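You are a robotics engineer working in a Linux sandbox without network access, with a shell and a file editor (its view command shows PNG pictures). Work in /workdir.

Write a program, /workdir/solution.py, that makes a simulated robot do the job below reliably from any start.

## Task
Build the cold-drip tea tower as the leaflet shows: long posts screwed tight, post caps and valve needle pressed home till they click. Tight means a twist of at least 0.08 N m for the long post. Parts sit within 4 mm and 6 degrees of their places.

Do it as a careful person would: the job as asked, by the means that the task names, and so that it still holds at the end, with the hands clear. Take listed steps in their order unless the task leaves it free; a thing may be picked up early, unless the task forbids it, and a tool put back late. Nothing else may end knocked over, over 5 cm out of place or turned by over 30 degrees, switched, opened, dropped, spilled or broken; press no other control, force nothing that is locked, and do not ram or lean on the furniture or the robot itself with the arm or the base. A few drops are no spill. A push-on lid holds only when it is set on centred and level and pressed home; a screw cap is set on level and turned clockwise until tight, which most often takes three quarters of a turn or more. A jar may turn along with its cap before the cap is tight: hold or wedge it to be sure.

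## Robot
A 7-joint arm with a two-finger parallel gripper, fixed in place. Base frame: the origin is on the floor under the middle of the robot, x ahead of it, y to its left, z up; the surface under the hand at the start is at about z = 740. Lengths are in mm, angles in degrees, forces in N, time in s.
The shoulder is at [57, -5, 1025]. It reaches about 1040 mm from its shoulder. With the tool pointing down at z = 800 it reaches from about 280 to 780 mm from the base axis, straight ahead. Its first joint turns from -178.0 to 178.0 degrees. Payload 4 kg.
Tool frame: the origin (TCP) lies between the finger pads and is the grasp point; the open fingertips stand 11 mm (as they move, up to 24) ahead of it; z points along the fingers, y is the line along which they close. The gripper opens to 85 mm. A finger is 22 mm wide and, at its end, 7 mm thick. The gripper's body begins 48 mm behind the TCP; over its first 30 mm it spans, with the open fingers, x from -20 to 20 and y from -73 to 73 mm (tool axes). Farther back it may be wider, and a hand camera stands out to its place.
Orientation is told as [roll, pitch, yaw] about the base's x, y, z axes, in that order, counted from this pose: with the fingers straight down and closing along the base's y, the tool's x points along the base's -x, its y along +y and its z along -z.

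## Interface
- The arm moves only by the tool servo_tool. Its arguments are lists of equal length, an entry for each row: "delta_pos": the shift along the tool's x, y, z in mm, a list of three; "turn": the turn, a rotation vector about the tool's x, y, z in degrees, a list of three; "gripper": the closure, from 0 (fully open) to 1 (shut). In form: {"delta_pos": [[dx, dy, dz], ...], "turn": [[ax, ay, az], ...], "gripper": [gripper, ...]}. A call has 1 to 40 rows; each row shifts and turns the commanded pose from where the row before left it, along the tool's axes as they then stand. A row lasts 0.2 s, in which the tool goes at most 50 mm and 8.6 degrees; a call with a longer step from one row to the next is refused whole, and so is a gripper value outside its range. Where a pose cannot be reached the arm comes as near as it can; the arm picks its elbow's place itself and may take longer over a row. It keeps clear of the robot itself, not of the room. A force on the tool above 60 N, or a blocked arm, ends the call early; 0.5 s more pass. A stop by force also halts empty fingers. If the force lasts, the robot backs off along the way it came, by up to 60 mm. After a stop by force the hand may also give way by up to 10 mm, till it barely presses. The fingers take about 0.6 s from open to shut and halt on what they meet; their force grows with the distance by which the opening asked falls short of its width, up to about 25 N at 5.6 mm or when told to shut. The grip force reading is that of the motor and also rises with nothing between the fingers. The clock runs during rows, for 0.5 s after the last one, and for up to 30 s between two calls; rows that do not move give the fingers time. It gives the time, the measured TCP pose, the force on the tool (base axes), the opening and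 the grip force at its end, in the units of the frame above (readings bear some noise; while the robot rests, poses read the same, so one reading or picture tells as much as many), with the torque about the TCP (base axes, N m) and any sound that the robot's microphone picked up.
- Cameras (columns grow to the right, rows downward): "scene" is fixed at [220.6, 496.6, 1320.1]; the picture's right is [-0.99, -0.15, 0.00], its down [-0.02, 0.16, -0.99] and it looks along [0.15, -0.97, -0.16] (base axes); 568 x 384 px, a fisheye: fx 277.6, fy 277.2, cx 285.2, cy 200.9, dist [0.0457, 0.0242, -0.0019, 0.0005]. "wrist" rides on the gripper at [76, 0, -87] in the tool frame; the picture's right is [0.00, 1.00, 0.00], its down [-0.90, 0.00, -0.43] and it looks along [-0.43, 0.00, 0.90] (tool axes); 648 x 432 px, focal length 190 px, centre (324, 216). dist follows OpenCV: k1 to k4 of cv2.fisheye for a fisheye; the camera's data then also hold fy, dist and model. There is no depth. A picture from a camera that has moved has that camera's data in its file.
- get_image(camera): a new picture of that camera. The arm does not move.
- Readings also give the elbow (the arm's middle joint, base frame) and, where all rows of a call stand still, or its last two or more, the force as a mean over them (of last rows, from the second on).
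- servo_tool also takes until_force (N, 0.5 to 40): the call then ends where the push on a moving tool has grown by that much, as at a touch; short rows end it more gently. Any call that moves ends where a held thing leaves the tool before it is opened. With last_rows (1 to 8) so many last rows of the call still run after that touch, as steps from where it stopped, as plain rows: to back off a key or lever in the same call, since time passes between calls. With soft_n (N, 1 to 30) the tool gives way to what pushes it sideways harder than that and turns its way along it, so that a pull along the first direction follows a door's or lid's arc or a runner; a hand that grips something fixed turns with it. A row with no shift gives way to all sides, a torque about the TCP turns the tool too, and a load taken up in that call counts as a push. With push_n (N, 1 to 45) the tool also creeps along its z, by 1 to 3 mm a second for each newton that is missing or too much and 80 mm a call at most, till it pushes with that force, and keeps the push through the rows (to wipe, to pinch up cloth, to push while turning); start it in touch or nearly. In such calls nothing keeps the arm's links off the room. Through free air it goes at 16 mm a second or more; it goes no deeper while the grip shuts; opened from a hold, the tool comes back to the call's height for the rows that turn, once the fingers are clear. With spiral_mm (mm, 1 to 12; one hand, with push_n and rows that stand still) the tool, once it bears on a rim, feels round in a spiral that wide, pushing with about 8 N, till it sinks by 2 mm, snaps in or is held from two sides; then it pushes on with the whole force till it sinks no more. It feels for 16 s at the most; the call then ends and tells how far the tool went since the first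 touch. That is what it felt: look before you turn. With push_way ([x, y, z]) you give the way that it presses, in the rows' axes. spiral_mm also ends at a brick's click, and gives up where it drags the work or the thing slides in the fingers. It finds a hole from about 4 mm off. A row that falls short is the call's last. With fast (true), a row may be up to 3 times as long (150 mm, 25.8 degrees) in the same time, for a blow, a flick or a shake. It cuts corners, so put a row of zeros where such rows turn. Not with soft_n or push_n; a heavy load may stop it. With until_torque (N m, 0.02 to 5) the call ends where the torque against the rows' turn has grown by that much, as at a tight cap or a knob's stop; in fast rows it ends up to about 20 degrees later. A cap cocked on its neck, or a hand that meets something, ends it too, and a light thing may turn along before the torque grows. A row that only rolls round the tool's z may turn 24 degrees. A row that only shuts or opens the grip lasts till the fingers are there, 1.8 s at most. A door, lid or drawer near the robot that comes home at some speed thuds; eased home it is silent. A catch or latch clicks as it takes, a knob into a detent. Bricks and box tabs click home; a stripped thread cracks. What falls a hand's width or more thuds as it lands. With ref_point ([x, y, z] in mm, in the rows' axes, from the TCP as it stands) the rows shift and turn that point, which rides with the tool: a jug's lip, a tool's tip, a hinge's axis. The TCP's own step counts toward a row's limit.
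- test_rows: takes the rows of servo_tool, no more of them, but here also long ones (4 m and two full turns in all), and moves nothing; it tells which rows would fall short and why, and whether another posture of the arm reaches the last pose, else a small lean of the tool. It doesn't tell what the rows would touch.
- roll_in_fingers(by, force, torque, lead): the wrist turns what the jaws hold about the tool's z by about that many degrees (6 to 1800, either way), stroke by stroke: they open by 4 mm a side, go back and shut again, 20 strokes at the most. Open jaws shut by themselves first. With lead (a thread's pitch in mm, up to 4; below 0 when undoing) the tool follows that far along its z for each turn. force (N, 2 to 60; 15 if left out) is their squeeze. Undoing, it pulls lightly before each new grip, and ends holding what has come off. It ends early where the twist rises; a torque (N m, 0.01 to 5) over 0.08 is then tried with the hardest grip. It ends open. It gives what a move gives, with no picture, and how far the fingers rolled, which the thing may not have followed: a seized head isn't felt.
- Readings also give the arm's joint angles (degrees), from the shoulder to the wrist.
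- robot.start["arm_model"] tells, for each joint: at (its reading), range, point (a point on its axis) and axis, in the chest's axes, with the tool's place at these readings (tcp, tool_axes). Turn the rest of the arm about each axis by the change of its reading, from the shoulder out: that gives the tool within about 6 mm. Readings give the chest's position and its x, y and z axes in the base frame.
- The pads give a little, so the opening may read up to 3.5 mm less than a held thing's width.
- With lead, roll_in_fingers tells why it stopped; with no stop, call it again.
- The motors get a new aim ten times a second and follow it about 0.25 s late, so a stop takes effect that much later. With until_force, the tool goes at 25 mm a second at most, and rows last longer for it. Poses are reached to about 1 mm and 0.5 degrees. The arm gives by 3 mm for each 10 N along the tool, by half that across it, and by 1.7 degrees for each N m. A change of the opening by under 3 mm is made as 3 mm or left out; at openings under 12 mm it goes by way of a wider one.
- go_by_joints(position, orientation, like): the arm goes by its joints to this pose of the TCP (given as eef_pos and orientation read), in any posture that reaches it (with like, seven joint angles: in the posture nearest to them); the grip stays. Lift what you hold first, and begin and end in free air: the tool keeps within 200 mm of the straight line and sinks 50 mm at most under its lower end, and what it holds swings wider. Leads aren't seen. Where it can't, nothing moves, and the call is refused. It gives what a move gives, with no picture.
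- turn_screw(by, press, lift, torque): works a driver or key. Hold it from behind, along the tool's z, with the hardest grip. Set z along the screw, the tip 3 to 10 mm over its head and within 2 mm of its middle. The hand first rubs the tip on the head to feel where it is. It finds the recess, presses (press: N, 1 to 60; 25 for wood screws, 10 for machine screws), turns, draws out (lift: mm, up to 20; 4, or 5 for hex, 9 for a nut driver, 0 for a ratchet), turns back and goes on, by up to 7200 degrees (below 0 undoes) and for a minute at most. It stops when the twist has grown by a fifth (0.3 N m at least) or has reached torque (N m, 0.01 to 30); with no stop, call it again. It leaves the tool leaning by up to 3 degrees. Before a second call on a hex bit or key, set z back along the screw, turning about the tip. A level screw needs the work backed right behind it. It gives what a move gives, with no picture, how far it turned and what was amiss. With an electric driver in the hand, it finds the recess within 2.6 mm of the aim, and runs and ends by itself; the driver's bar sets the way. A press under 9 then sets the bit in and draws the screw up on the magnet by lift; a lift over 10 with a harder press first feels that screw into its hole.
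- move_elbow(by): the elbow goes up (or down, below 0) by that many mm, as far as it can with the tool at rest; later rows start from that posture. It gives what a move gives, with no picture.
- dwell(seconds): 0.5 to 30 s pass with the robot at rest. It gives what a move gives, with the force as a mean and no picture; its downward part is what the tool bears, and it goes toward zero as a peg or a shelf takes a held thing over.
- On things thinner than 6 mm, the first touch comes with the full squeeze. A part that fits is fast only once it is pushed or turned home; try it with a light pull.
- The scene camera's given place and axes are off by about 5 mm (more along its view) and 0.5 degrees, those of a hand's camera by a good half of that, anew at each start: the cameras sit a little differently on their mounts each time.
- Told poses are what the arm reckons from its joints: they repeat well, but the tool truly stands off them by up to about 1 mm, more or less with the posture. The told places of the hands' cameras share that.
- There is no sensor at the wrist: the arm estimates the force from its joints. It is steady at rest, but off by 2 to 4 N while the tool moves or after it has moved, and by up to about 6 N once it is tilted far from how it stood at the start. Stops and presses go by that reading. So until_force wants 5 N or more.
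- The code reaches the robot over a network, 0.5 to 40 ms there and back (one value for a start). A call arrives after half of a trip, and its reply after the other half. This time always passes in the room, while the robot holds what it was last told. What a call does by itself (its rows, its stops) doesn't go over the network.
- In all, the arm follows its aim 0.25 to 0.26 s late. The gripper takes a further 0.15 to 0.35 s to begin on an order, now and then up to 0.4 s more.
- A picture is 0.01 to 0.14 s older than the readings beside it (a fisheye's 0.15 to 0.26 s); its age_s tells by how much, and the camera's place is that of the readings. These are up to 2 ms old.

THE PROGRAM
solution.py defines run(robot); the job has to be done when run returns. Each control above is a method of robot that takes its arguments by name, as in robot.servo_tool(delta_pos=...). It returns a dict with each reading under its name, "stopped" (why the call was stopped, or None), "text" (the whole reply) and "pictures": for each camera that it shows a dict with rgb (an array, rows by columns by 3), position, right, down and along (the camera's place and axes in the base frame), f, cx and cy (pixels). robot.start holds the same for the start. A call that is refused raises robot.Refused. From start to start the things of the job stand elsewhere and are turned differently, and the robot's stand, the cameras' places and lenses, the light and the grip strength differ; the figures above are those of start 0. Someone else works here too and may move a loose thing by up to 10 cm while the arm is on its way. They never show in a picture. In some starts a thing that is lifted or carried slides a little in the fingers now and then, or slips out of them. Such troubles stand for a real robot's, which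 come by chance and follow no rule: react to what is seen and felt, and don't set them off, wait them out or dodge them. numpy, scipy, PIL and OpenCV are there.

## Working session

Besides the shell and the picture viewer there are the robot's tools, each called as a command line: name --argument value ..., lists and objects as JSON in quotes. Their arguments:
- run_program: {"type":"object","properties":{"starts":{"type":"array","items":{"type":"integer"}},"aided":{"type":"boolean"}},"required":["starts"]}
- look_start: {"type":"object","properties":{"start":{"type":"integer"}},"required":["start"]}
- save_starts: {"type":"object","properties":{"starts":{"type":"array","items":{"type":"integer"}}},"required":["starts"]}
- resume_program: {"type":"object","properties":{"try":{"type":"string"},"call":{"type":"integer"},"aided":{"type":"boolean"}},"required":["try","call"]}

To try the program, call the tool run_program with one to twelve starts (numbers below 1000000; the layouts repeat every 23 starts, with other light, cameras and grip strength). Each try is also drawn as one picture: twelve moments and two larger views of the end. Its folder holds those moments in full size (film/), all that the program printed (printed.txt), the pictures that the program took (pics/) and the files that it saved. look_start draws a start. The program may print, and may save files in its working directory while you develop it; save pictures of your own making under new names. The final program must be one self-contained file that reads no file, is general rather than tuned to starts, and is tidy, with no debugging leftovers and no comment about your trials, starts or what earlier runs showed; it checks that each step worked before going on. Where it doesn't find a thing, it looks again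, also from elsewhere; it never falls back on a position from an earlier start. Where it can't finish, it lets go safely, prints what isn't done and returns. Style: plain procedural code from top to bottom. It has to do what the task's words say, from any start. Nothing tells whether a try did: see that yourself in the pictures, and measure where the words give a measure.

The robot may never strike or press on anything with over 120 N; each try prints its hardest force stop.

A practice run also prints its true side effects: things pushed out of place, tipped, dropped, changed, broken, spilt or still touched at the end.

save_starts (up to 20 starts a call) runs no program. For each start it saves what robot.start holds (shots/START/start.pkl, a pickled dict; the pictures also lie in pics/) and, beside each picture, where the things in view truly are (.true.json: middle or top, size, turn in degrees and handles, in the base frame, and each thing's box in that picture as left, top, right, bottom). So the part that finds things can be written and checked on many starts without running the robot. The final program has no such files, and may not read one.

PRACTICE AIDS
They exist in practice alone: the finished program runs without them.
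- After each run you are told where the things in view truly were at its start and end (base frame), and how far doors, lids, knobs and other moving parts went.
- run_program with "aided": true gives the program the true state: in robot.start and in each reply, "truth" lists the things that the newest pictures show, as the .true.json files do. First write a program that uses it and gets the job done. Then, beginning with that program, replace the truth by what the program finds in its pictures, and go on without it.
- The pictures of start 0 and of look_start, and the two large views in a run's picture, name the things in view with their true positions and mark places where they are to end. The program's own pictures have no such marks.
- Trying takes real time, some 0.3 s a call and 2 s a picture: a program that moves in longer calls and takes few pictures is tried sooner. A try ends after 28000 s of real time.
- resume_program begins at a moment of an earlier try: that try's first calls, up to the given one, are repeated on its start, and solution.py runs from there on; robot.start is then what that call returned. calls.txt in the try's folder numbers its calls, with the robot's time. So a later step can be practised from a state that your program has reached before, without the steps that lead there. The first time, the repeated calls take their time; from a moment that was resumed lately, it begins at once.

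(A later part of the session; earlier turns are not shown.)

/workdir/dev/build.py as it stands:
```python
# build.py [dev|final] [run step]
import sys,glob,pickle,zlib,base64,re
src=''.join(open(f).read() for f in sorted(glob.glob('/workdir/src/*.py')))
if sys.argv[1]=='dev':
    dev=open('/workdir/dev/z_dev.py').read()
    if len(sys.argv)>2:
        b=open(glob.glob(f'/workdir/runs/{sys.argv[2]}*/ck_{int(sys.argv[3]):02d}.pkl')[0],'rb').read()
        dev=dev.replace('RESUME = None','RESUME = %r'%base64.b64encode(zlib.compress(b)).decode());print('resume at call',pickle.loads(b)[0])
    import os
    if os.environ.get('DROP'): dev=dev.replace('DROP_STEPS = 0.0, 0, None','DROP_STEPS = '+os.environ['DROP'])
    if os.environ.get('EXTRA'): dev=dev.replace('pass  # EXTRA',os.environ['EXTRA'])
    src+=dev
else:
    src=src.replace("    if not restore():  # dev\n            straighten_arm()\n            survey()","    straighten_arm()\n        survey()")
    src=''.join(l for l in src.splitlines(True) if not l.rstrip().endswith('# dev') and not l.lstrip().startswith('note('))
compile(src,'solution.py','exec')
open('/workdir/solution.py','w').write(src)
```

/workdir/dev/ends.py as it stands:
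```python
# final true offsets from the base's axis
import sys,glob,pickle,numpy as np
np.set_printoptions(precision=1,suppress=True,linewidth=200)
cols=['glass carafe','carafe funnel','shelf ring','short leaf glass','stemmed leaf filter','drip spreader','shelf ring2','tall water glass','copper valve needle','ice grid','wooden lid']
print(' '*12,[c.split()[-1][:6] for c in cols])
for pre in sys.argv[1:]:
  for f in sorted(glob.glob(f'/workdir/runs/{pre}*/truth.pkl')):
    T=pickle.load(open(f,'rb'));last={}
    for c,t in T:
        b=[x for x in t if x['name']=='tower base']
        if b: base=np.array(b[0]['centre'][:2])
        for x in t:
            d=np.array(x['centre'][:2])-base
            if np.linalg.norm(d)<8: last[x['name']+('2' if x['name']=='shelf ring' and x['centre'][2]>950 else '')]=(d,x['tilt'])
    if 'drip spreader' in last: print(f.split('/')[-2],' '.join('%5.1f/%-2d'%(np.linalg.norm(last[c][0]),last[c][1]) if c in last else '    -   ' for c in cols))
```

View /workdir/v/leaf.png

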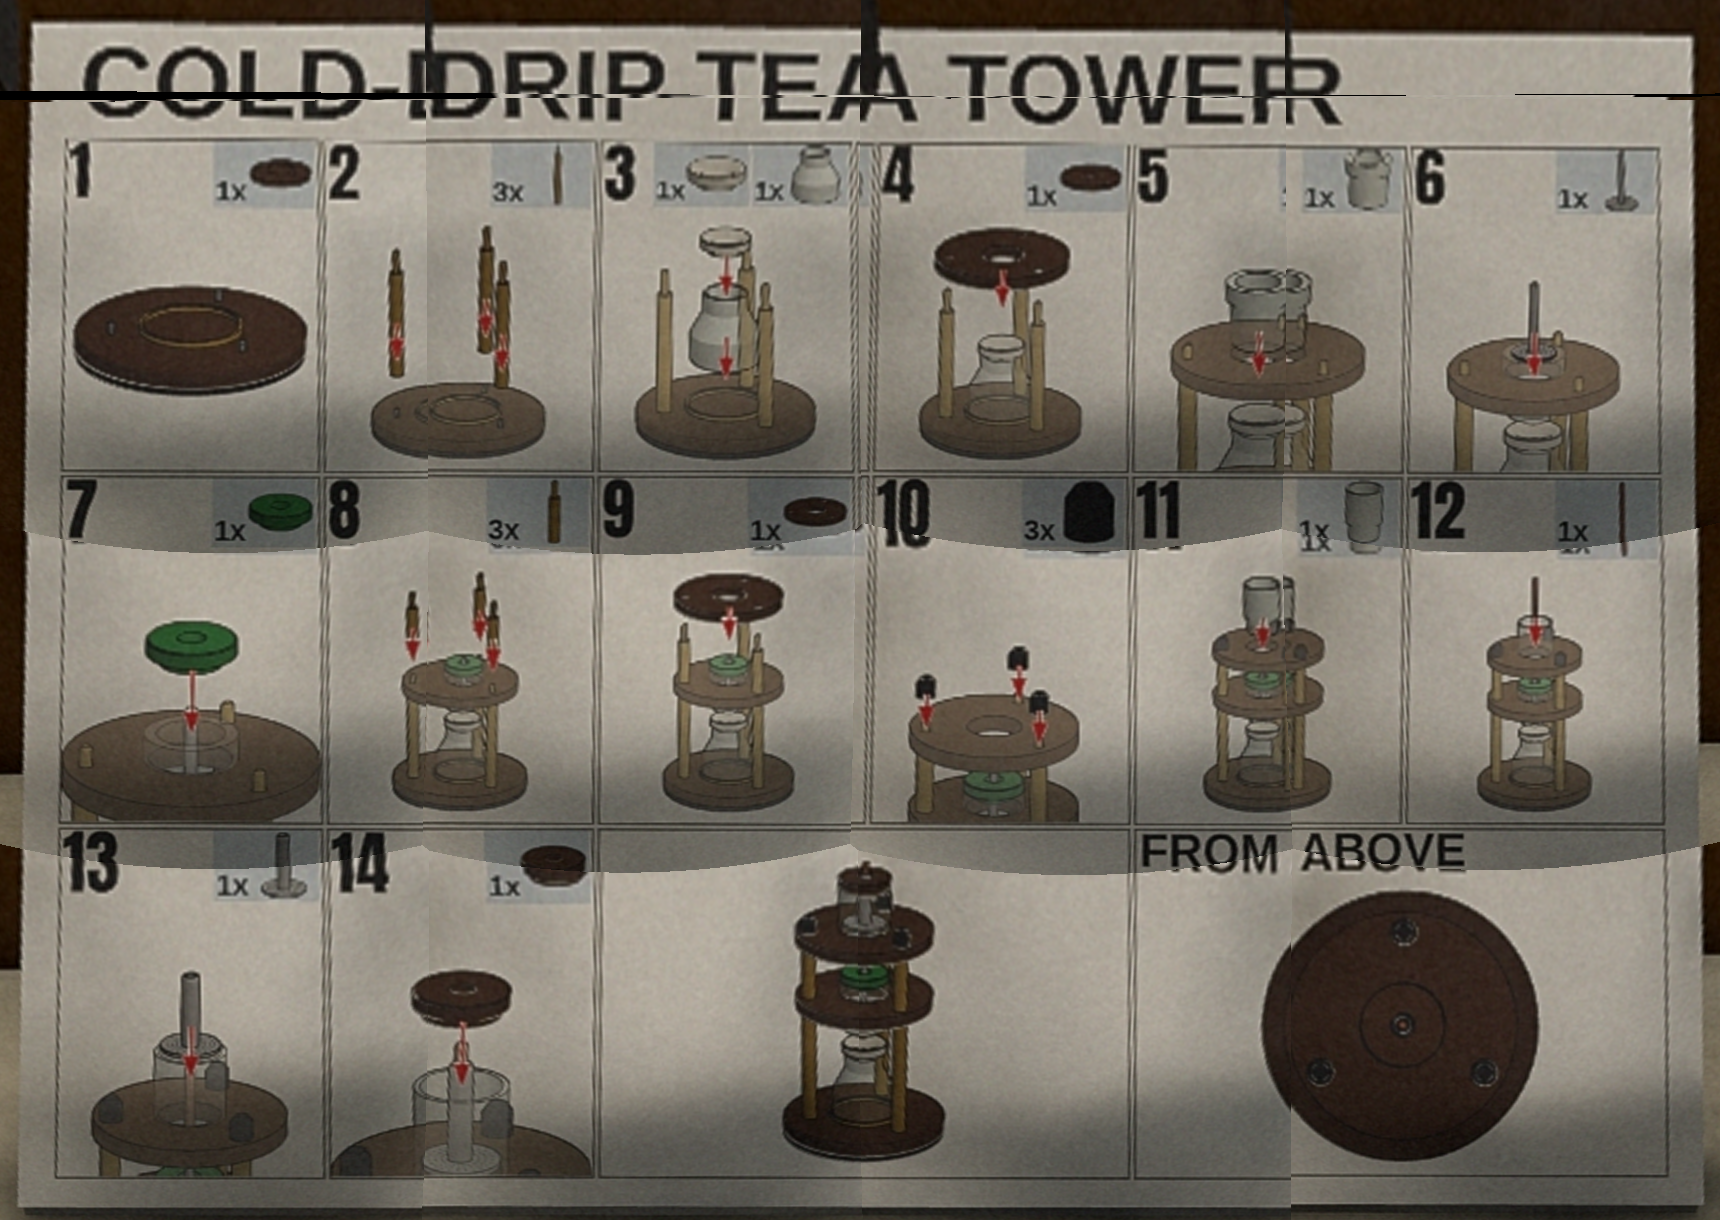

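run_program --starts '[177,178,179,180,181,182,183,184,185,186]' --aided true

```text
start 177: the program ran to its end; ended at 1182 s after 592 calls; force stops 0; side effects: none; picture: runs/066_start177/film.png
truly, at the start (base frame, mm): tower base middle [540.0, -22.0, 757.0], turned -88.0 degrees; short post middle [596.0, 377.0, 791.0], turned 74.0 degrees; short post middle [645.0, 364.0, 791.0], turned 74.0 degrees; short post middle [693.0, 351.0, 791.0], turned 74.0 degrees; shelf ring middle [443.0, 196.0, 747.0], turned 109.0 degrees; shelf ring middle [645.0, 200.0, 747.0], turned 160.0 degrees; glass carafe middle [750.0, -151.0, 779.0], turned 167.0 degrees; carafe funnel middle [635.0, -221.0, 748.0], turned 41.0 degrees; short leaf glass middle [724.0, -231.0, 767.0], turned 2.0 degrees; tall water glass middle [536.0, -540.0, 787.0], turned 80.0 degrees; stemmed leaf filter middle [433.0, -207.0, 777.0], turned 116.0 degrees; drip spreader middle [376.0, 26.0, 748.0], turned -119.0 degrees; ice grid middle [435.0, -407.0, 773.0], turned -89.0 degrees; wooden lid middle [526.0, -298.0, 748.0], turned 27.0 degrees; long post middle [609.0, 424.0, 827.0], turned 74.0 degrees; post cap middle [359.0, -458.0, 750.0], turned 145.0 degrees
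truly, at the end (base frame, mm): tower base middle [540.0, -22.0, 757.0], turned -88.0 degrees; short post middle [506.0, 34.0, 959.0], turned 77.0 degrees; short post middle [509.0, -80.0, 959.0], turned 82.0 degrees; shelf ring middle [540.0, -22.0, 987.0], turned 152.0 degrees; shelf ring middle [541.0, -22.0, 906.0], turned 152.0 degrees; glass carafe middle [541.0, -22.0, 803.0], turned 69.0 degrees; short leaf glass middle [541.0, -23.0, 894.0], turned -72.0 degrees; tall water glass middle [540.0, -23.0, 1003.0], turned 117.0 degrees; ice grid middle [541.0, -22.0, 1031.0], turned -47.0 degrees; wooden lid middle [541.0, -23.0, 1052.0], turned 58.0 degrees; long post middle [505.0, 34.0, 845.0], turned 61.0 degrees; post cap middle [607.0, -20.0, 1005.0], turned -137.0 degrees; long post middle [509.0, -80.0, 845.0], turned 41.0 degrees; post cap middle [509.0, -80.0, 1005.0], turned 4.0 degrees; post cap middle [506.0, 34.0, 1005.0], turned -10.0 degrees; copper valve needle middle [540.0, -23.0, 1019.0], turned 30.0 degrees
Trouble: the funnel is not where it was
END done 20 cpu 60 time 1181.7 MB 365

start 178: the program ran to its end; ended at 1109 s after 560 calls; force stops 0; side effects: none; picture: runs/066_start178/film.png
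truly, at the start (base frame, mm): tower base middle [514.0, 130.0, 757.0], turned -90.0 degrees; short post middle [473.0, 523.0, 791.0], turned 111.0 degrees; short post middle [520.0, 541.0, 791.0], turned 111.0 degrees; short post middle [566.0, 558.0, 791.0], turned 111.0 degrees; shelf ring middle [387.0, 357.0, 747.0], turned -3.0 degrees; shelf ring middle [594.0, 358.0, 747.0], turned 159.0 degrees; glass carafe middle [351.0, 84.0, 779.0], turned -135.0 degrees; carafe funnel middle [520.0, -21.0, 748.0], turned 179.0 degrees; short leaf glass middle [568.0, -403.0, 776.0], turned -30.0 degrees; tall water glass middle [339.0, -236.0, 787.0], turned 177.0 degrees; stemmed leaf filter middle [783.0, -90.0, 777.0], turned -148.0 degrees; drip spreader middle [695.0, 47.0, 748.0], turned -123.0 degrees; ice grid middle [444.0, -226.0, 773.0], turned -40.0 degrees; wooden lid middle [315.0, 190.0, 748.0], turned 107.0 degrees; long post middle [456.0, 568.0, 827.0], turned 111.0 degrees; post cap middle [520.0, -212.0, 750.0], turned 12.0 degrees
truly, at the end (base frame, mm): tower base middle [514.0, 130.0, 757.0], turned -89.0 degrees; short post middle [480.0, 187.0, 959.0], turned 116.0 degrees; shelf ring middle [514.0, 130.0, 987.0], turned 30.0 degrees; shelf ring middle [514.0, 130.0, 906.0], turned 151.0 degrees; glass carafe middle [514.0, 130.0, 803.0], turned -90.0 degrees; short leaf glass middle [514.0, 129.0, 894.0], turned -69.0 degrees; tall water glass middle [514.0, 130.0, 1003.0], turned -128.0 degrees; drip spreader middle [514.0, 130.0, 932.0], turned -112.0 degrees; ice grid middle [513.0, 130.0, 1031.0], turned 5.0 degrees; wooden lid middle [514.0, 130.0, 1052.0], turned 88.0 degrees; long post middle [480.0, 187.0, 845.0], turned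 88.0 degrees; post cap middle [481.0, 73.0, 1005.0], turned 32.0 degrees; long post middle [481.0, 73.0, 845.0], turned 67.0 degrees; post cap middle [580.0, 131.0, 1005.0], turned 61.0 degrees; long post middle [580.0, 131.0, 845.0], turned 76.0 degrees; post cap middle [480.0, 187.0, 1005.0], turned -157.0 degrees
END done 20 cpu 48 time 1109.1 MB 360

start 179: the program ran to its end; ended at 1466 s after 743 calls; force stops 0; side effects: none; picture: runs/066_start179/film.png
truly, at the start (base frame, mm): tower base middle [519.0, -72.0, 757.0], turned -90.0 degrees; short post middle [578.0, 316.0, 791.0], turned 80.0 degrees; short post middle [628.0, 308.0, 791.0], turned 80.0 degrees; short post middle [677.0, 299.0, 791.0], turned 80.0 degrees; shelf ring middle [473.0, 162.0, 747.0], turned 105.0 degrees; shelf ring middle [684.0, 139.0, 747.0], turned 87.0 degrees; glass carafe middle [700.0, -153.0, 779.0], turned 22.0 degrees; carafe funnel middle [721.0, -259.0, 748.0], turned -180.0 degrees; short leaf glass middle [745.0, -352.0, 767.0], turned -83.0 degrees; tall water glass middle [381.0, -556.0, 787.0], turned 16.0 degrees; stemmed leaf filter middle [397.0, -379.0, 777.0], turned -85.0 degrees; drip spreader middle [557.0, -380.0, 748.0], turned 11.0 degrees; ice grid middle [515.0, -521.0, 773.0], turned -59.0 degrees; wooden lid middle [531.0, -244.0, 748.0], turned -124.0 degrees; long post middle [587.0, 363.0, 827.0], turned 80.0 degrees; post cap middle [403.0, -282.0, 750.0], turned -105.0 degrees
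truly, at the end (base frame, mm): tower base middle [518.0, -72.0, 757.0], turned -90.0 degrees; short post middle [585.0, -72.0, 959.0], turned 45.0 degrees; short post middle [486.0, -15.0, 959.0], turned 65.0 degrees; shelf ring middle [519.0, -72.0, 987.0], turned 150.0 degrees; shelf ring middle [519.0, -72.0, 906.0], turned 150.0 degrees; glass carafe middle [518.0, -72.0, 803.0], turned -23.0 degrees; short leaf glass middle [519.0, -72.0, 894.0], turned -60.0 degrees; tall water glass middle [518.0, -72.0, 1003.0], turned 67.0 degrees; drip spreader middle [519.0, -73.0, 932.0], turned 35.0 degrees; ice grid middle [518.0, -73.0, 1031.0], turned -19.0 degrees; wooden lid middle [518.0, -73.0, 1052.0], turned -105.0 degrees; long post middle [486.0, -130.0, 845.0], turned 31.0 degrees; post cap middle [485.0, -15.0, 1005.0], turned -77.0 degrees; long post middle [485.0, -15.0, 845.0], turned 55.0 degrees; post cap middle [585.0, -72.0, 1005.0], turned 62.0 degrees; long post middle [584.0, -72.0, 845.0], turned 40.0 degrees
Trouble: the cap slipped out of the fingers
Trouble: the needle slipped out of the fingers
END done 20 cpu 119 time 1466.4 MB 361

start 180: the program ran to its end; ended at 1092 s after 547 calls; force stops 0; side effects: none; picture: runs/066_start180/film.png
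truly, at the start (base frame, mm): tower base middle [537.0, 119.0, 757.0], turned -178.0 degrees; short post middle [337.0, 510.0, 791.0], turned 106.0 degrees; short post middle [385.0, 524.0, 791.0], turned 106.0 degrees; short post middle [433.0, 538.0, 791.0], turned 106.0 degrees; shelf ring middle [312.0, 284.0, 747.0], turned 10.0 degrees; shelf ring middle [517.0, 347.0, 747.0], turned 70.0 degrees; glass carafe middle [548.0, -37.0, 779.0], turned 81.0 degrees; carafe funnel middle [322.0, 122.0, 748.0], turned -148.0 degrees; short leaf glass middle [706.0, -143.0, 776.0], turned 31.0 degrees; tall water glass middle [323.0, -290.0, 787.0], turned 96.0 degrees; stemmed leaf filter middle [385.0, 34.0, 777.0], turned -28.0 degrees; drip spreader middle [313.0, -158.0, 748.0], turned -90.0 degrees; ice grid middle [441.0, -329.0, 773.0], turned -15.0 degrees; wooden lid middle [429.0, -78.0, 748.0], turned 105.0 degrees; long post middle [324.0, 556.0, 827.0], turned 106.0 degrees; post cap middle [470.0, -166.0, 750.0], turned 9.0 degrees
truly, at the end (base frame, mm): tower base middle [537.0, 119.0, 757.0], turned -178.0 degrees; short post middle [479.0, 150.0, 959.0], turned 88.0 degrees; shelf ring middle [537.0, 119.0, 987.0], turned -58.0 degrees; shelf ring middle [537.0, 118.0, 906.0], turned 62.0 degrees; glass carafe middle [537.0, 118.0, 803.0], turned 82.0 degrees; tall water glass middle [536.0, 118.0, 1003.0], turned 158.0 degrees; ice grid middle [536.0, 118.0, 1031.0], turned 42.0 degrees; wooden lid middle [536.0, 118.0, 1052.0], turned 127.0 degrees; long post middle [593.0, 153.0, 845.0], turned 89.0 degrees; post cap middle [593.0, 154.0, 1005.0], turned 36.0 degrees; long post middle [478.0, 150.0, 845.0], turned 95.0 degrees; post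 cap middle [479.0, 150.0, 1005.0], turned 27.0 degrees; post cap middle [539.0, 53.0, 1005.0], turned 86.0 degrees; copper valve needle middle [536.0, 118.0, 1019.0], turned 54.0 degrees
END done 20 cpu 47 time 1092.5 MB 360

start 181: the program ran to its end; ended at 1122 s after 566 calls; force stops 0; side effects: none; picture: runs/066_start181/film.png
truly, at the start (base frame, mm): tower base middle [464.0, 130.0, 757.0], turned -90.0 degrees; short post middle [353.0, 483.0, 791.0], turned 94.0 degrees; short post middle [403.0, 486.0, 791.0], turned 94.0 degrees; short post middle [453.0, 490.0, 791.0], turned 94.0 degrees; shelf ring middle [349.0, 342.0, 747.0], turned 110.0 degrees; shelf ring middle [541.0, 342.0, 747.0], turned 160.0 degrees; glass carafe middle [642.0, 50.0, 779.0], turned 39.0 degrees; carafe funnel middle [425.0, -125.0, 748.0], turned 68.0 degrees; short leaf glass middle [746.0, -66.0, 776.0], turned -113.0 degrees; tall water glass middle [688.0, -242.0, 787.0], turned 48.0 degrees; stemmed leaf filter middle [323.0, -339.0, 777.0], turned -129.0 degrees; drip spreader middle [310.0, 81.0, 748.0], turned 153.0 degrees; ice grid middle [456.0, -37.0, 773.0], turned -20.0 degrees; wooden lid middle [327.0, -78.0, 748.0], turned 28.0 degrees; long post middle [350.0, 531.0, 827.0], turned 94.0 degrees; post cap middle [374.0, -282.0, 750.0], turned -79.0 degrees
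truly, at the end (base frame, mm): tower base middle [464.0, 130.0, 757.0], turned -90.0 degrees; short post middle [431.0, 188.0, 959.0], turned 93.0 degrees; shelf ring middle [464.0, 131.0, 987.0], turned 150.0 degrees; shelf ring middle [465.0, 130.0, 906.0], turned 150.0 degrees; glass carafe middle [465.0, 129.0, 803.0], turned 94.0 degrees; tall water glass middle [465.0, 130.0, 1003.0], turned 88.0 degrees; ice grid middle [465.0, 130.0, 1031.0], turned 35.0 degrees; wooden lid middle [464.0, 130.0, 1052.0], turned 62.0 degrees; long post middle [431.0, 187.0, 845.0], turned 94.0 degrees; post cap middle [431.0, 188.0, 1005.0], turned -15.0 degrees; long post middle [431.0, 73.0, 845.0], turned 94.0 degrees; post cap middle [531.0, 130.0, 1005.0], turned 39.0 degrees; long post middle [530.0, 130.0, 845.0], turned 55.0 degrees; post cap middle [431.0, 73.0, 1005.0], turned 153.0 degrees; copper valve needle middle [465.0, 130.0, 1019.0], turned 40.0 degrees
Trouble: the ring slipped out of the fingers
END done 20 cpu 63 time 1121.5 MB 363

start 182: the program ran to its end; ended at 1092 s after 557 calls; force stops 0; side effects: none; picture: runs/066_start182/film.png
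truly, at the start (base frame, mm): tower base middle [495.0, 30.0, 757.0], turned -90.0 degrees; short post middle [474.0, 416.0, 791.0], turned 79.0 degrees; short post middle [523.0, 406.0, 791.0], turned 79.0 degrees; short post middle [572.0, 397.0, 791.0], turned 79.0 degrees; shelf ring middle [349.0, 242.0, 747.0], turned 110.0 degrees; shelf ring middle [557.0, 253.0, 747.0], turned 163.0 degrees; glass carafe middle [759.0, -206.0, 779.0], turned 127.0 degrees; carafe funnel middle [382.0, -184.0, 748.0], turned 78.0 degrees; short leaf glass middle [317.0, -39.0, 776.0], turned 69.0 degrees; tall water glass middle [440.0, -474.0, 787.0], turned -20.0 degrees; stemmed leaf filter middle [474.0, -120.0, 777.0], turned 40.0 degrees; drip spreader middle [411.0, -381.0, 748.0], turned 112.0 degrees; ice grid middle [323.0, -319.0, 773.0], turned -64.0 degrees; wooden lid middle [598.0, -164.0, 748.0], turned 74.0 degrees; long post middle [483.0, 463.0, 827.0], turned 79.0 degrees; post cap middle [394.0, -256.0, 750.0], turned -75.0 degrees
truly, at the end (base frame, mm): tower base middle [495.0, 30.0, 757.0], turned -90.0 degrees; short post middle [463.0, 87.0, 959.0], turned 90.0 degrees; short post middle [562.0, 29.0, 959.0], turned 46.0 degrees; shelf ring middle [495.0, 29.0, 987.0], turned 30.0 degrees; shelf ring middle [496.0, 30.0, 906.0], turned 149.0 degrees; glass carafe middle [496.0, 30.0, 803.0], turned -93.0 degrees; carafe funnel middle [495.0, 29.0, 843.0], turned 107.0 degrees; short leaf glass middle [497.0, 30.0, 894.0], turned -161.0 degrees; tall water glass middle [496.0, 31.0, 1003.0], turned 34.0 degrees; drip spreader middle [497.0, 30.0, 932.0], turned 146.0 degrees; ice grid middle [496.0, 30.0, 1031.0], turned -9.0 degrees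; wooden lid middle [496.0, 31.0, 1052.0], turned 49.0 degrees; long post middle [462.0, -27.0, 845.0], turned 66.0 degrees; post cap middle [562.0, 29.0, 1005.0], turned -50.0 degrees; long post middle [561.0, 29.0, 845.0], turned 40.0 degrees; post cap middle [462.0, -27.0, 1005.0], turned -49.0 degrees
END done 20 cpu 48 time 1091.8 MB 364

start 183: the program ran to its end; ended at 1119 s after 559 calls; force stops 0; side effects: none; picture: runs/066_start183/film.png
truly, at the start (base frame, mm): tower base middle [581.0, -79.0, 757.0], turned 89.0 degrees; short post middle [431.0, 312.0, 791.0], turned 80.0 degrees; short post middle [480.0, 304.0, 791.0], turned 80.0 degrees; short post middle [529.0, 296.0, 791.0], turned 80.0 degrees; shelf ring middle [421.0, 145.0, 747.0], turned 118.0 degrees; shelf ring middle [632.0, 161.0, 747.0], turned -7.0 degrees; glass carafe middle [656.0, -249.0, 779.0], turned 86.0 degrees; carafe funnel middle [343.0, -43.0, 748.0], turned -160.0 degrees; short leaf glass middle [695.0, -395.0, 776.0], turned 9.0 degrees; tall water glass middle [450.0, -351.0, 787.0], turned 9.0 degrees; stemmed leaf filter middle [361.0, -174.0, 777.0], turned 6.0 degrees; drip spreader middle [331.0, -508.0, 748.0], turned -128.0 degrees; ice grid middle [454.0, -265.0, 773.0], turned 29.0 degrees; wooden lid middle [365.0, -260.0, 748.0], turned 15.0 degrees; long post middle [439.0, 360.0, 827.0], turned 80.0 degrees; post cap middle [377.0, -372.0, 750.0], turned 151.0 degrees
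truly, at the end (base frame, mm): tower base middle [581.0, -80.0, 757.0], turned 89.0 degrees; short post middle [515.0, -79.0, 959.0], turned 54.0 degrees; short post middle [615.0, -23.0, 959.0], turned 65.0 degrees; shelf ring middle [581.0, -80.0, 987.0], turned 89.0 degrees; shelf ring middle [581.0, -80.0, 906.0], turned -31.0 degrees; glass carafe middle [581.0, -80.0, 803.0], turned 109.0 degrees; carafe funnel middle [582.0, -80.0, 843.0], turned 155.0 degrees; short leaf glass middle [582.0, -80.0, 894.0], turned 29.0 degrees; tall water glass middle [582.0, -81.0, 1003.0], turned 38.0 degrees; drip spreader middle [582.0, -81.0, 932.0], turned -79.0 degrees; ice grid middle [582.0, -82.0, 1031.0], turned 53.0 degrees; wooden lid middle [581.0, -81.0, 1052.0], turned 43.0 degrees; post cap middle [613.0, -138.0, 1005.0], turned 150.0 degrees; long post middle [515.0, -78.0, 845.0], turned 60.0 degrees; post cap middle [615.0, -23.0, 1005.0], turned -163.0 degrees; long post middle [615.0, -23.0, 845.0], turned 70.0 degrees
Trouble: the cap is not where it was
END done 20 cpu 57 time 1119.5 MB 360

start 184: the program ran to its end; ended at 1287 s after 660 calls; force stops 0; side effects: none; picture: runs/066_start184/film.png
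truly, at the start (base frame, mm): tower base middle [523.0, -44.0, 757.0], turned -90.0 degrees; short post middle [465.0, 362.0, 791.0], turned 74.0 degrees; short post middle [513.0, 348.0, 791.0], turned 74.0 degrees; short post middle [561.0, 334.0, 791.0], turned 74.0 degrees; shelf ring middle [401.0, 168.0, 747.0], turned 111.0 degrees; shelf ring middle [627.0, 207.0, 747.0], turned 174.0 degrees; glass carafe middle [765.0, -150.0, 779.0], turned -96.0 degrees; carafe funnel middle [670.0, 52.0, 748.0], turned 20.0 degrees; short leaf glass middle [588.0, -519.0, 776.0], turned -136.0 degrees; tall water glass middle [801.0, -289.0, 787.0], turned 45.0 degrees; drip spreader middle [464.0, -360.0, 748.0], turned 108.0 degrees; ice grid middle [532.0, -191.0, 773.0], turned 80.0 degrees; wooden lid middle [430.0, -258.0, 748.0], turned -175.0 degrees; long post middle [478.0, 408.0, 827.0], turned 74.0 degrees; post cap middle [672.0, -132.0, 750.0], turned 172.0 degrees; long post middle [526.0, 394.0, 827.0], turned 74.0 degrees
truly, at the end (base frame, mm): tower base middle [523.0, -44.0, 757.0], turned -90.0 degrees; short post middle [490.0, -102.0, 959.0], turned 53.0 degrees; shelf ring middle [524.0, -45.0, 906.0], turned 30.0 degrees; shelf ring middle [524.0, -45.0, 987.0], turned 149.0 degrees; glass carafe middle [523.0, -45.0, 803.0], turned 24.0 degrees; short leaf glass middle [524.0, -45.0, 894.0], turned -99.0 degrees; tall water glass middle [523.0, -46.0, 1003.0], turned 59.0 degrees; ice grid middle [524.0, -45.0, 1031.0], turned -156.0 degrees; wooden lid middle [523.0, -46.0, 1052.0], turned -145.0 degrees; post cap middle [491.0, 13.0, 1005.0], turned -164.0 degrees; long post middle [490.0, -101.0, 845.0], turned 54.0 degrees; post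 cap middle [590.0, -45.0, 1005.0], turned -71.0 degrees; long post middle [589.0, -45.0, 845.0], turned 34.0 degrees; post cap middle [490.0, -102.0, 1005.0], turned -138.0 degrees; copper valve needle middle [523.0, -45.0, 1019.0], turned 145.0 degrees
Trouble: the cap is not where it was
Trouble: the needle slipped out of the fingers
END done 20 cpu 74 time 1286.8 MB 360

start 185: the program ran to its end; ended at 1218 s after 612 calls; force stops 0; side effects: none; picture: runs/066_start185/film.png
truly, at the start (base frame, mm): tower base middle [564.0, 30.0, 757.0], turned -90.0 degrees; short post middle [464.0, 425.0, 791.0], turned 80.0 degrees; short post middle [513.0, 416.0, 791.0], turned 80.0 degrees; short post middle [563.0, 408.0, 791.0], turned 80.0 degrees; shelf ring middle [457.0, 251.0, 747.0], turned 107.0 degrees; shelf ring middle [682.0, 272.0, 747.0], turned -96.0 degrees; glass carafe middle [754.0, -54.0, 779.0], turned 149.0 degrees; carafe funnel middle [394.0, 88.0, 748.0], turned -172.0 degrees; short leaf glass middle [777.0, -175.0, 776.0], turned -109.0 degrees; tall water glass middle [654.0, -478.0, 770.0], turned 2.0 degrees; stemmed leaf filter middle [492.0, -170.0, 777.0], turned -22.0 degrees; drip spreader middle [453.0, -285.0, 748.0], turned -107.0 degrees; ice grid middle [743.0, -377.0, 773.0], turned -102.0 degrees; wooden lid middle [393.0, -158.0, 748.0], turned 91.0 degrees; long post middle [472.0, 472.0, 827.0], turned 80.0 degrees; post cap middle [605.0, -176.0, 750.0], turned -90.0 degrees
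truly, at the end (base frame, mm): tower base middle [564.0, 30.0, 757.0], turned -90.0 degrees; short post middle [531.0, 88.0, 959.0], turned 76.0 degrees; shelf ring middle [564.0, 30.0, 906.0], turned 150.0 degrees; shelf ring middle [564.0, 30.0, 987.0], turned -90.0 degrees; glass carafe middle [564.0, 30.0, 803.0], turned -146.0 degrees; tall water glass middle [564.0, 31.0, 1003.0], turned 171.0 degrees; ice grid middle [563.0, 30.0, 1031.0], turned -67.0 degrees; wooden lid middle [564.0, 30.0, 1052.0], turned 121.0 degrees; post cap middle [531.0, -27.0, 1005.0], turned -50.0 degrees; long post middle [630.0, 30.0, 845.0], turned 41.0 degrees; post cap middle [630.0, 30.0, 1005.0], turned 149.0 degrees; long post middle [531.0, 87.0, 845.0], turned 104.0 degrees; post cap middle [531.0, 88.0, 1005.0], turned -167.0 degrees; copper valve needle middle [563.0, 30.0, 1019.0], turned 35.0 degrees
Trouble: the water glass is not where it was
END done 20 cpu 88 time 1218.0 MB 376

start 186: the program ran to its end; ended at 1093 s after 530 calls; force stops 0; side effects: none; picture: runs/066_start186/film.png
truly, at the start (base frame, mm): tower base middle [400.0, -91.0, 757.0], turned -180.0 degrees; short post middle [510.0, 320.0, 791.0], turned 80.0 degrees; short post middle [559.0, 312.0, 791.0], turned 80.0 degrees; short post middle [608.0, 303.0, 791.0], turned 80.0 degrees; shelf ring middle [344.0, 154.0, 747.0], turned 110.0 degrees; shelf ring middle [562.0, 177.0, 747.0], turned 179.0 degrees; glass carafe middle [577.0, -74.0, 779.0], turned -45.0 degrees; carafe funnel middle [567.0, -246.0, 748.0], turned -158.0 degrees; short leaf glass middle [700.0, -158.0, 776.0], turned -130.0 degrees; tall water glass middle [759.0, -318.0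, 787.0], turned 64.0 degrees; stemmed leaf filter middle [304.0, -518.0, 777.0], turned -42.0 degrees; drip spreader middle [337.0, -432.0, 748.0], turned -140.0 degrees; ice grid middle [507.0, -586.0, 773.0], turned 117.0 degrees; wooden lid middle [330.0, -272.0, 748.0], turned 44.0 degrees; long post middle [518.0, 368.0, 827.0], turned 80.0 degrees; post cap middle [348.0, -354.0, 750.0], turned -6.0 degrees
truly, at the end (base frame, mm): tower base middle [401.0, -91.0, 757.0], turned -180.0 degrees; short post middle [344.0, -58.0, 959.0], turned 55.0 degrees; short post middle [401.0, -158.0, 959.0], turned 24.0 degrees; shelf ring middle [401.0, -92.0, 906.0], turned -60.0 degrees; shelf ring middle [401.0, -92.0, 987.0], turned -180.0 degrees; glass carafe middle [401.0, -91.0, 803.0], turned -64.0 degrees; short leaf glass middle [402.0, -92.0, 894.0], turned -130.0 degrees; tall water glass middle [401.0, -92.0, 1003.0], turned -1.0 degrees; drip spreader middle [402.0, -92.0, 932.0], turned -100.0 degrees; ice grid middle [401.0, -92.0, 1031.0], turned 83.0 degrees; wooden lid middle [402.0, -92.0, 1052.0], turned 74.0 degrees; long post middle [343.0, -58.0, 845.0], turned 61.0 degrees; post cap middle [344.0, -58.0, 1005.0], turned -151.0 degrees; long post middle [401.0, -157.0, 845.0], turned 21.0 degrees; post cap middle [401.0, -158.0, 1005.0], turned -86.0 degrees; post cap middle [458.0, -58.0, 1005.0], turned 29.0 degrees
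END done 20 cpu 53 time 1093.4 MB 357
```

```bash
cd /workdir; python dev/ends.py 066 | tail -30; python dev/L.py 066_start179 'STEP|PRINT|found again|SOUND|ASIDE|ends|guess|PUSH' | tail -50
```

```text
             ['carafe', 'funnel', 'ring', 'glass', 'filter', 'spread', 'ring2', 'glass', 'needle', 'grid', 'lid']
066_start177   1.0/0    1.0/0    1.0/0    1.4/0    1.4/0    1.0/0    0.0/0    1.0/0      -      1.0/0    1.4/0 
066_start178   0.0/0    1.0/0    0.0/0    1.0/0    1.4/0    0.0/0    0.0/0    0.0/0      -      1.0/0    0.0/0 
066_start179   0.0/0    1.4/0    1.0/0    1.0/0    1.0/0    1.4/0    1.0/0    0.0/0      -      1.0/0    1.0/0 
066_start180   1.0/0    1.4/0    1.0/0    0.0/0    0.0/0    0.0/0    0.0/0    1.4/0      -      1.4/0    1.4/0 
066_start181   1.4/0    1.0/0    1.0/0    0.0/0    0.0/0    1.0/0    1.0/0    1.0/0      -      1.0/0    0.0/0 
066_start182   1.0/0    1.0/0    1.0/0    2.0/0    2.2/0    2.0/0    1.0/0    1.4/0      -      1.0/0    1.4/0 
066_start183   0.0/0    1.0/0    0.0/0    1.0/0    1.4/0    1.4/0    0.0/0    1.4/0      -      2.2/0    1.0/0 
066_start184   1.0/0    2.0/0    1.4/0    1.4/0    1.4/0    1.4/0    1.4/0    2.0/0      -      1.4/0    2.0/0 
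066_start185   0.0/0    1.0/0    0.0/0    1.0/0    1.0/0    0.0/0    0.0/0    1.0/0      -      1.0/0    0.0/0 
066_start186   0.0/0    0.0/0    1.0/0    1.4/0    2.2/0    1.4/0    1.0/0    1.0/0      -      1.0/0    1.4/0 
== 066_start179
   0 long post | [41] STEP 0 long post
   0 long post | [41] ASIDE leaf glass [ 710.26 -357.43 763.61 56.31 8.5 ] [398.44 388.48 763.61 15.21 -54.88] 83.7 room 13.78
   1 long post | [85] STEP 1 long post
   2 long post | [108] STEP 2 long post
   3 carafe | [142] STEP 3 carafe
   3 carafe | [153] held [ 0.32 -0.15 -0.18 0.04 0.27 -0. ] 0.48 free [ 0.8 -0.2 -0.64 0.14 1.35 -0. ] 0.58 SLID
   4 funnel | [163] STEP 4 funnel
   5 ring | [184] STEP 5 ring
   5 ring | [198] held [ 0.02 0.15 0.32 -0.12 -0.05 -0.22] 0.37 free [-0.21 -0.07 5.5 -0.85 -0.18 -0.03] 0.89 SLID
   6 leaf glass | [210] STEP 6 leaf glass
   7 filter | [242] STEP 7 filter
   8 spreader | [265] STEP 8 spreader
   9 short post | [287] STEP 9 short post
   10 short post | [309] STEP 10 short post
   11 short post | [332] STEP 11 short post
   12 ring | [356] STEP 12 ring
   13 cap | [384] STEP 13 cap
   13 cap | [405] SOUND heard: snap
   14 cap | [412] STEP 14 cap
   14 cap | [430] SOUND heard: snap
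   15 cap | [437] STEP 15 cap
   15 cap | [452] SOUND heard: thud, thud
   15 cap | [452] STOP stopped in row 8: the held thing left the tool; the commanded pose is now the measured one
   15 cap | [453] PRINT Trouble: the cap slipped out of the fingers
   15 cap | [470] guess cap [ 620. -109. 750.] 90 0.7
   15 cap | [470] found again [('cap', array([ 620., -110., 750.]), 90, -106, 0.8)]
   15 cap | [470] ASIDE cap [ 623.03 -100.11 749.5 -15.88 -55.05] [518.13 172.44 749.5 -56.63 8.74] 90.0 room 2.05
   15 cap | [514] guess cap [507. 170. 750.] 90 0.97
   15 cap | [514] found again [('cap', array([507., 170., 750.]), 90, 169, 0.96)]
   15 cap | [550] SOUND heard: snap
   16 water glass | [557] STEP 16 water glass
   16 water glass | [572] held [ 0.23 -0.19 0.83 -0.09 0.75 0. ] 0.4 free [-0.66 -0.24 7.69 0.09 0.09 0. ] 0.55 SLID
   17 needle | [584] STEP 17 needle
   17 needle | [595] SOUND heard: thud
   17 needle | [595] STOP stopped in row 12: the held thing left the tool; the commanded pose is now the measured one
   17 needle | [596] PRINT Trouble: the needle slipped out of the fingers
   17 needle | [615] guess needle [540. 96. 744.] 90 0.8
   17 needle | [623] ends [537.8 154.3 744.36 1.63 -57.27] 0.82
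   17 needle | [623] guess needle [539. 95. 743.] 91 -1
   17 needle | [623] found again [('needle', array([540., 96., 744.]), 90, -88, 0.81)]
   17 needle | [623] ASIDE needle [537.93 154.5 743.95 1.7 -57.27] [566.31 165. 743.95 -56.63 8.74] 90.0 room 17.99
   17 needle | [687] SOUND heard: snap
   18 ice grid | [693] STEP 18 ice grid
   19 lid | [717] STEP 19 lid
   19 lid | [743] PRINT END done 20 cpu 119 time 1466.4 MB 361
```

View /workdir/runs/066_start179/film.png

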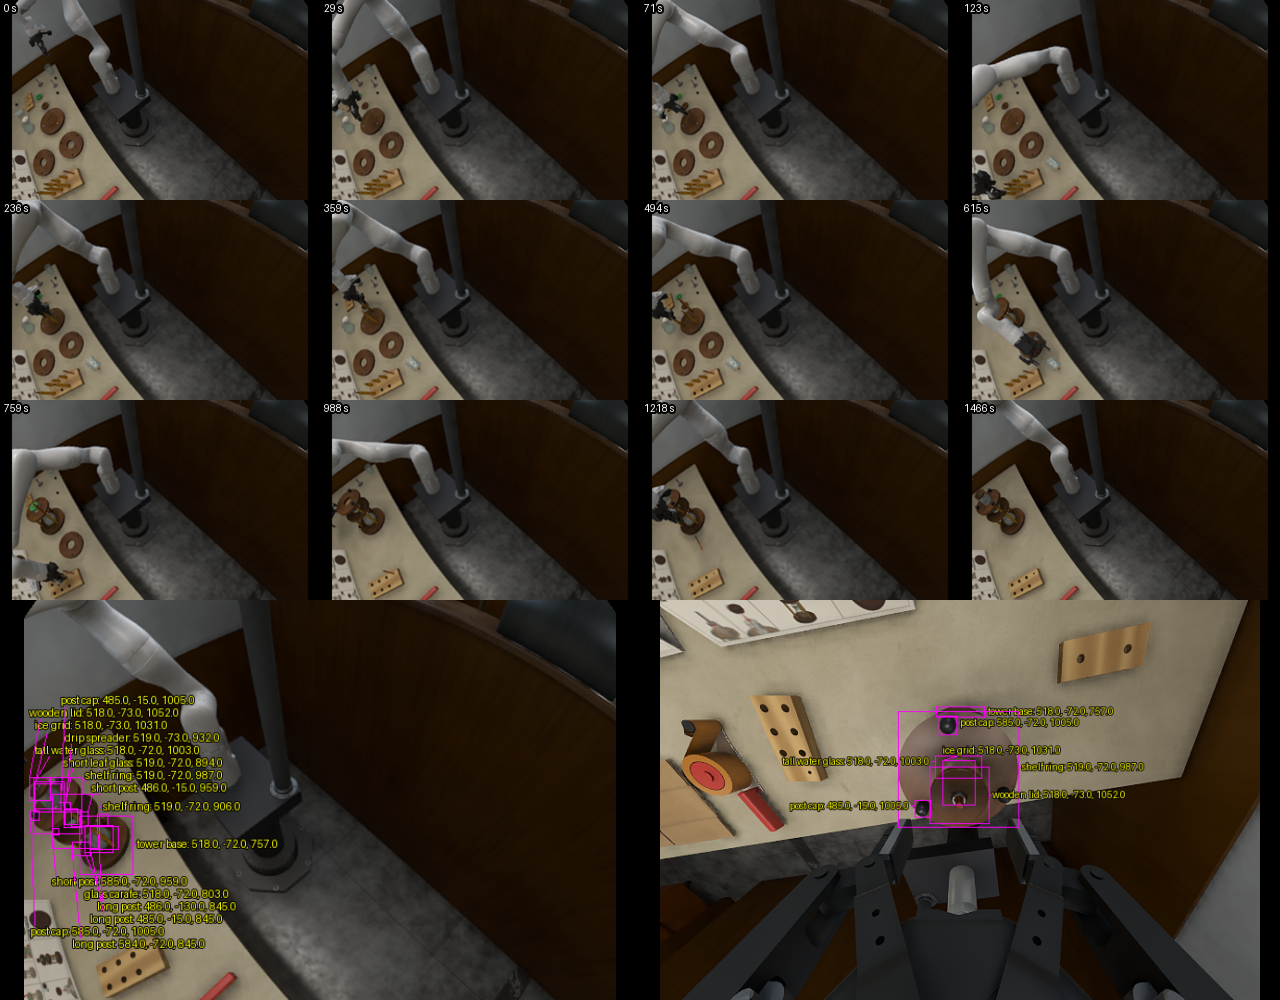

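```bash
cd /workdir; python dev/build.py final; python dev/lint.py solution.py | head -2 | cut -c1-150; grep -n -i -E "truth|pickle|note\(|checkpoint|record\(|heard\(|DOWN4|P6\(|AX\(|import " solution.py; md5sum solution.py; cp solution.py final_v1.py
```

```text
2307 lines; longest [120, 120, 120, 120, 120] over 130: 0
['def bring_into_open(part):', '    return any(bring_into_open(thing) for thing in sorted(loose, key=lambda thing: distance_to(thing, points).min()))'
8:import itertools
9:from functools import cache
10:from types import SimpleNamespace
12:import cv2
13:import numpy as np
14:from scipy.spatial.transform import Rotation
139:    noise = max(float(np.median(np.linalg.norm(slope[0][:230], axis=2))), 0.014)
182:        hidden |= (last > first) & (radii < outside + margin).any(0) & (radii.max(0) > piece.bore - margin)
191:             ((-19, max(half - 6, 5), tip - 56), (19, half + 32, tip - 37)),
192:             ((-20, max(half / 2 - 4, 5), -60), (20, min(half + 50, 73), tip - 54)),
204:    return (np.maximum(ends.min(2).max(2), 0) < np.minimum(ends.max(2).min(2), 1)).any(1)
274:    pick = np.arange(len(points)), merit.argmax(1)
304:        if abs(gone - drawn_at).max() > 0.7:
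328:    return max(pairs, key=lambda pair: pair[1])
354:    return total / max(count, 30)
379:    return moves[scores.argmax()] @ pose, float(scores.max())
521:        return np.linalg.norm(np.maximum(beyond, 0), axis=-1) + np.minimum(beyond.max(-1), 0)
527:    return points.min(0), points.max(0)
544:        for k in np.flatnonzero(((lows < axes.max(1)) & (highs > axes.min(1))).all(1)):
557:    return TABLE + max([112] + [height_of(name) + 35 for name in missing()])
568:    length = max(np.linalg.norm([np.radians(change[0]) * max(first[1], last[1]), *change[1:3]]),
578:    return options[np.argmax(arm_for(tools_from(options)).spare > 0)]
650:    set_opening(max(GRIPS[part.name][1] + 8, state.opening + 6))
693:    count = int(max(np.linalg.norm(shift) / step, np.linalg.norm(turn) / min(8, step))) + 1
812:    move_by([0, 0, max(1050 - state.tool[2, 3], 0)])
845:    return np.median(found[alike[alike.sum(1).argmax()]], 0)
938:    while len(found) < count and scores.max() > least:
939:        row, column = np.unravel_index(scores.argmax(), scores.shape)
946:    return max(piece.z1 for piece in SHAPES[name])
950:    return max(piece.r0 for piece in SHAPES[name])
1021:    due = max(0.3, 0.9 - wood) if name in GLASSES else 0.6
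1057:    apart = max(1.2 * radius_of(name), 15)
1097:        hinted = any(abs(option.pose - hint)[:3, 3].max() < 7 and option.pose[:3, 2] @ hint[:3, 2] > 0.98
1130:    taken = ~bare_table(views, points) & (np.max([shown(view, points) for view in views], 0) > 0.5)
1139:        if max(size) > 80:
1168:            total += np.sqrt(strength).mean(1).max()
1196:    heights = np.arange(TABLE - 6, max([TABLE + max(height_of(name) + 30, 90)] + tops), CELL)
1213:        pose = moves[scores.argmax()] @ pose
1214:    return pose, float(scores.max())
1240:    turn = np.degrees(5 / max(radius_of(name), height_of(name) / 2))
1244:    best = distinct(name, [pose for pose, score in found if score > max(0.1, 0.5 * found[0][1])], count)
1250:        turned = [(pose @ slides)[filling(np.eye(4), pose @ slides).argmax()] for pose in turned]
1277:    gap = min(max(distance_to(thing, points).min(), -np.inf if thing.name in KIT and thing.name not in SPOUTED else 0)
1302:        hidden = max(0, RACK_TOP + 8 - pose[2, 3]) if lean_of(pose) < 10 else 0
1310:    middle, size = height_of(name) / 2 * UP, max(radius_of(name), height_of(name) / 2)
1377:    return max(near, x - reach), min(far, x + reach), max(right, y - reach), min(left, y + reach)
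1382:    height = max(point[2] + over, 0 if low else safe_height() + 18)
1571:        for lowest in (GRIPS[name][0], *np.arange(top, band[0] - 10, -max(6, len(band) / 10))):
1578:                    holds.append((hold, tilt, max(0, 10 - len(touched) / 2) + 0.08 * lever))
1619:    return merit.max(), spins[merit.argmax()]
1623:    return carried(pose, shape_points(name))[:, 2].max()
1629:    return max(top_of(name, pose) + 15, safe_height()) - tips
1644:    rise = max(over, rise_over(name, pose, hold))
1654:    leans = [max(abs(tilt - lean_of(pose)), abs(tilt - lean_of(seat))) for _, tilt, _ in holds]
1703:    if abs(state.tool - grip_on(part, way))[:3, 3].max() > 0.7:
1735:        starts.append((scores.max(), moves[scores.argmax()] @ expected))
1743:    pose, share = fits[int(np.argmax(merits))]
1785:            shift_tower(turns[np.argmax(scores)], frame)
1885:        if not found or abs(step_between(before, state.in_hand, before)).max() > 2:
1889:        if off[3:].max() > 20 or off[:3].max() > 25:
1891:        elif off[3:].max() > 0.55 or off[:3].max() > 4:
1893:        if found and off[3:].max() < 1.5 and off[:3].max() < 4:
2048:            k = merit.argmax()
2079:            elsewhere = abs(spot - part.pose).max() > 5
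2086:            way, spot = max(options, key=lambda option: option[0].merit)
2129:            reached = arm.spare.min() > 0 and abs(arm.joints[:, 6]).max() < 150
2172:        part, way = max(options, key=lambda option: option[1].merit)
2288:        move(tools_from(raised(terms, max(terms[2] + 30, 1000)))[0])
46fa3b0aefe776a85ecb9943c57cded4  solution.py
```

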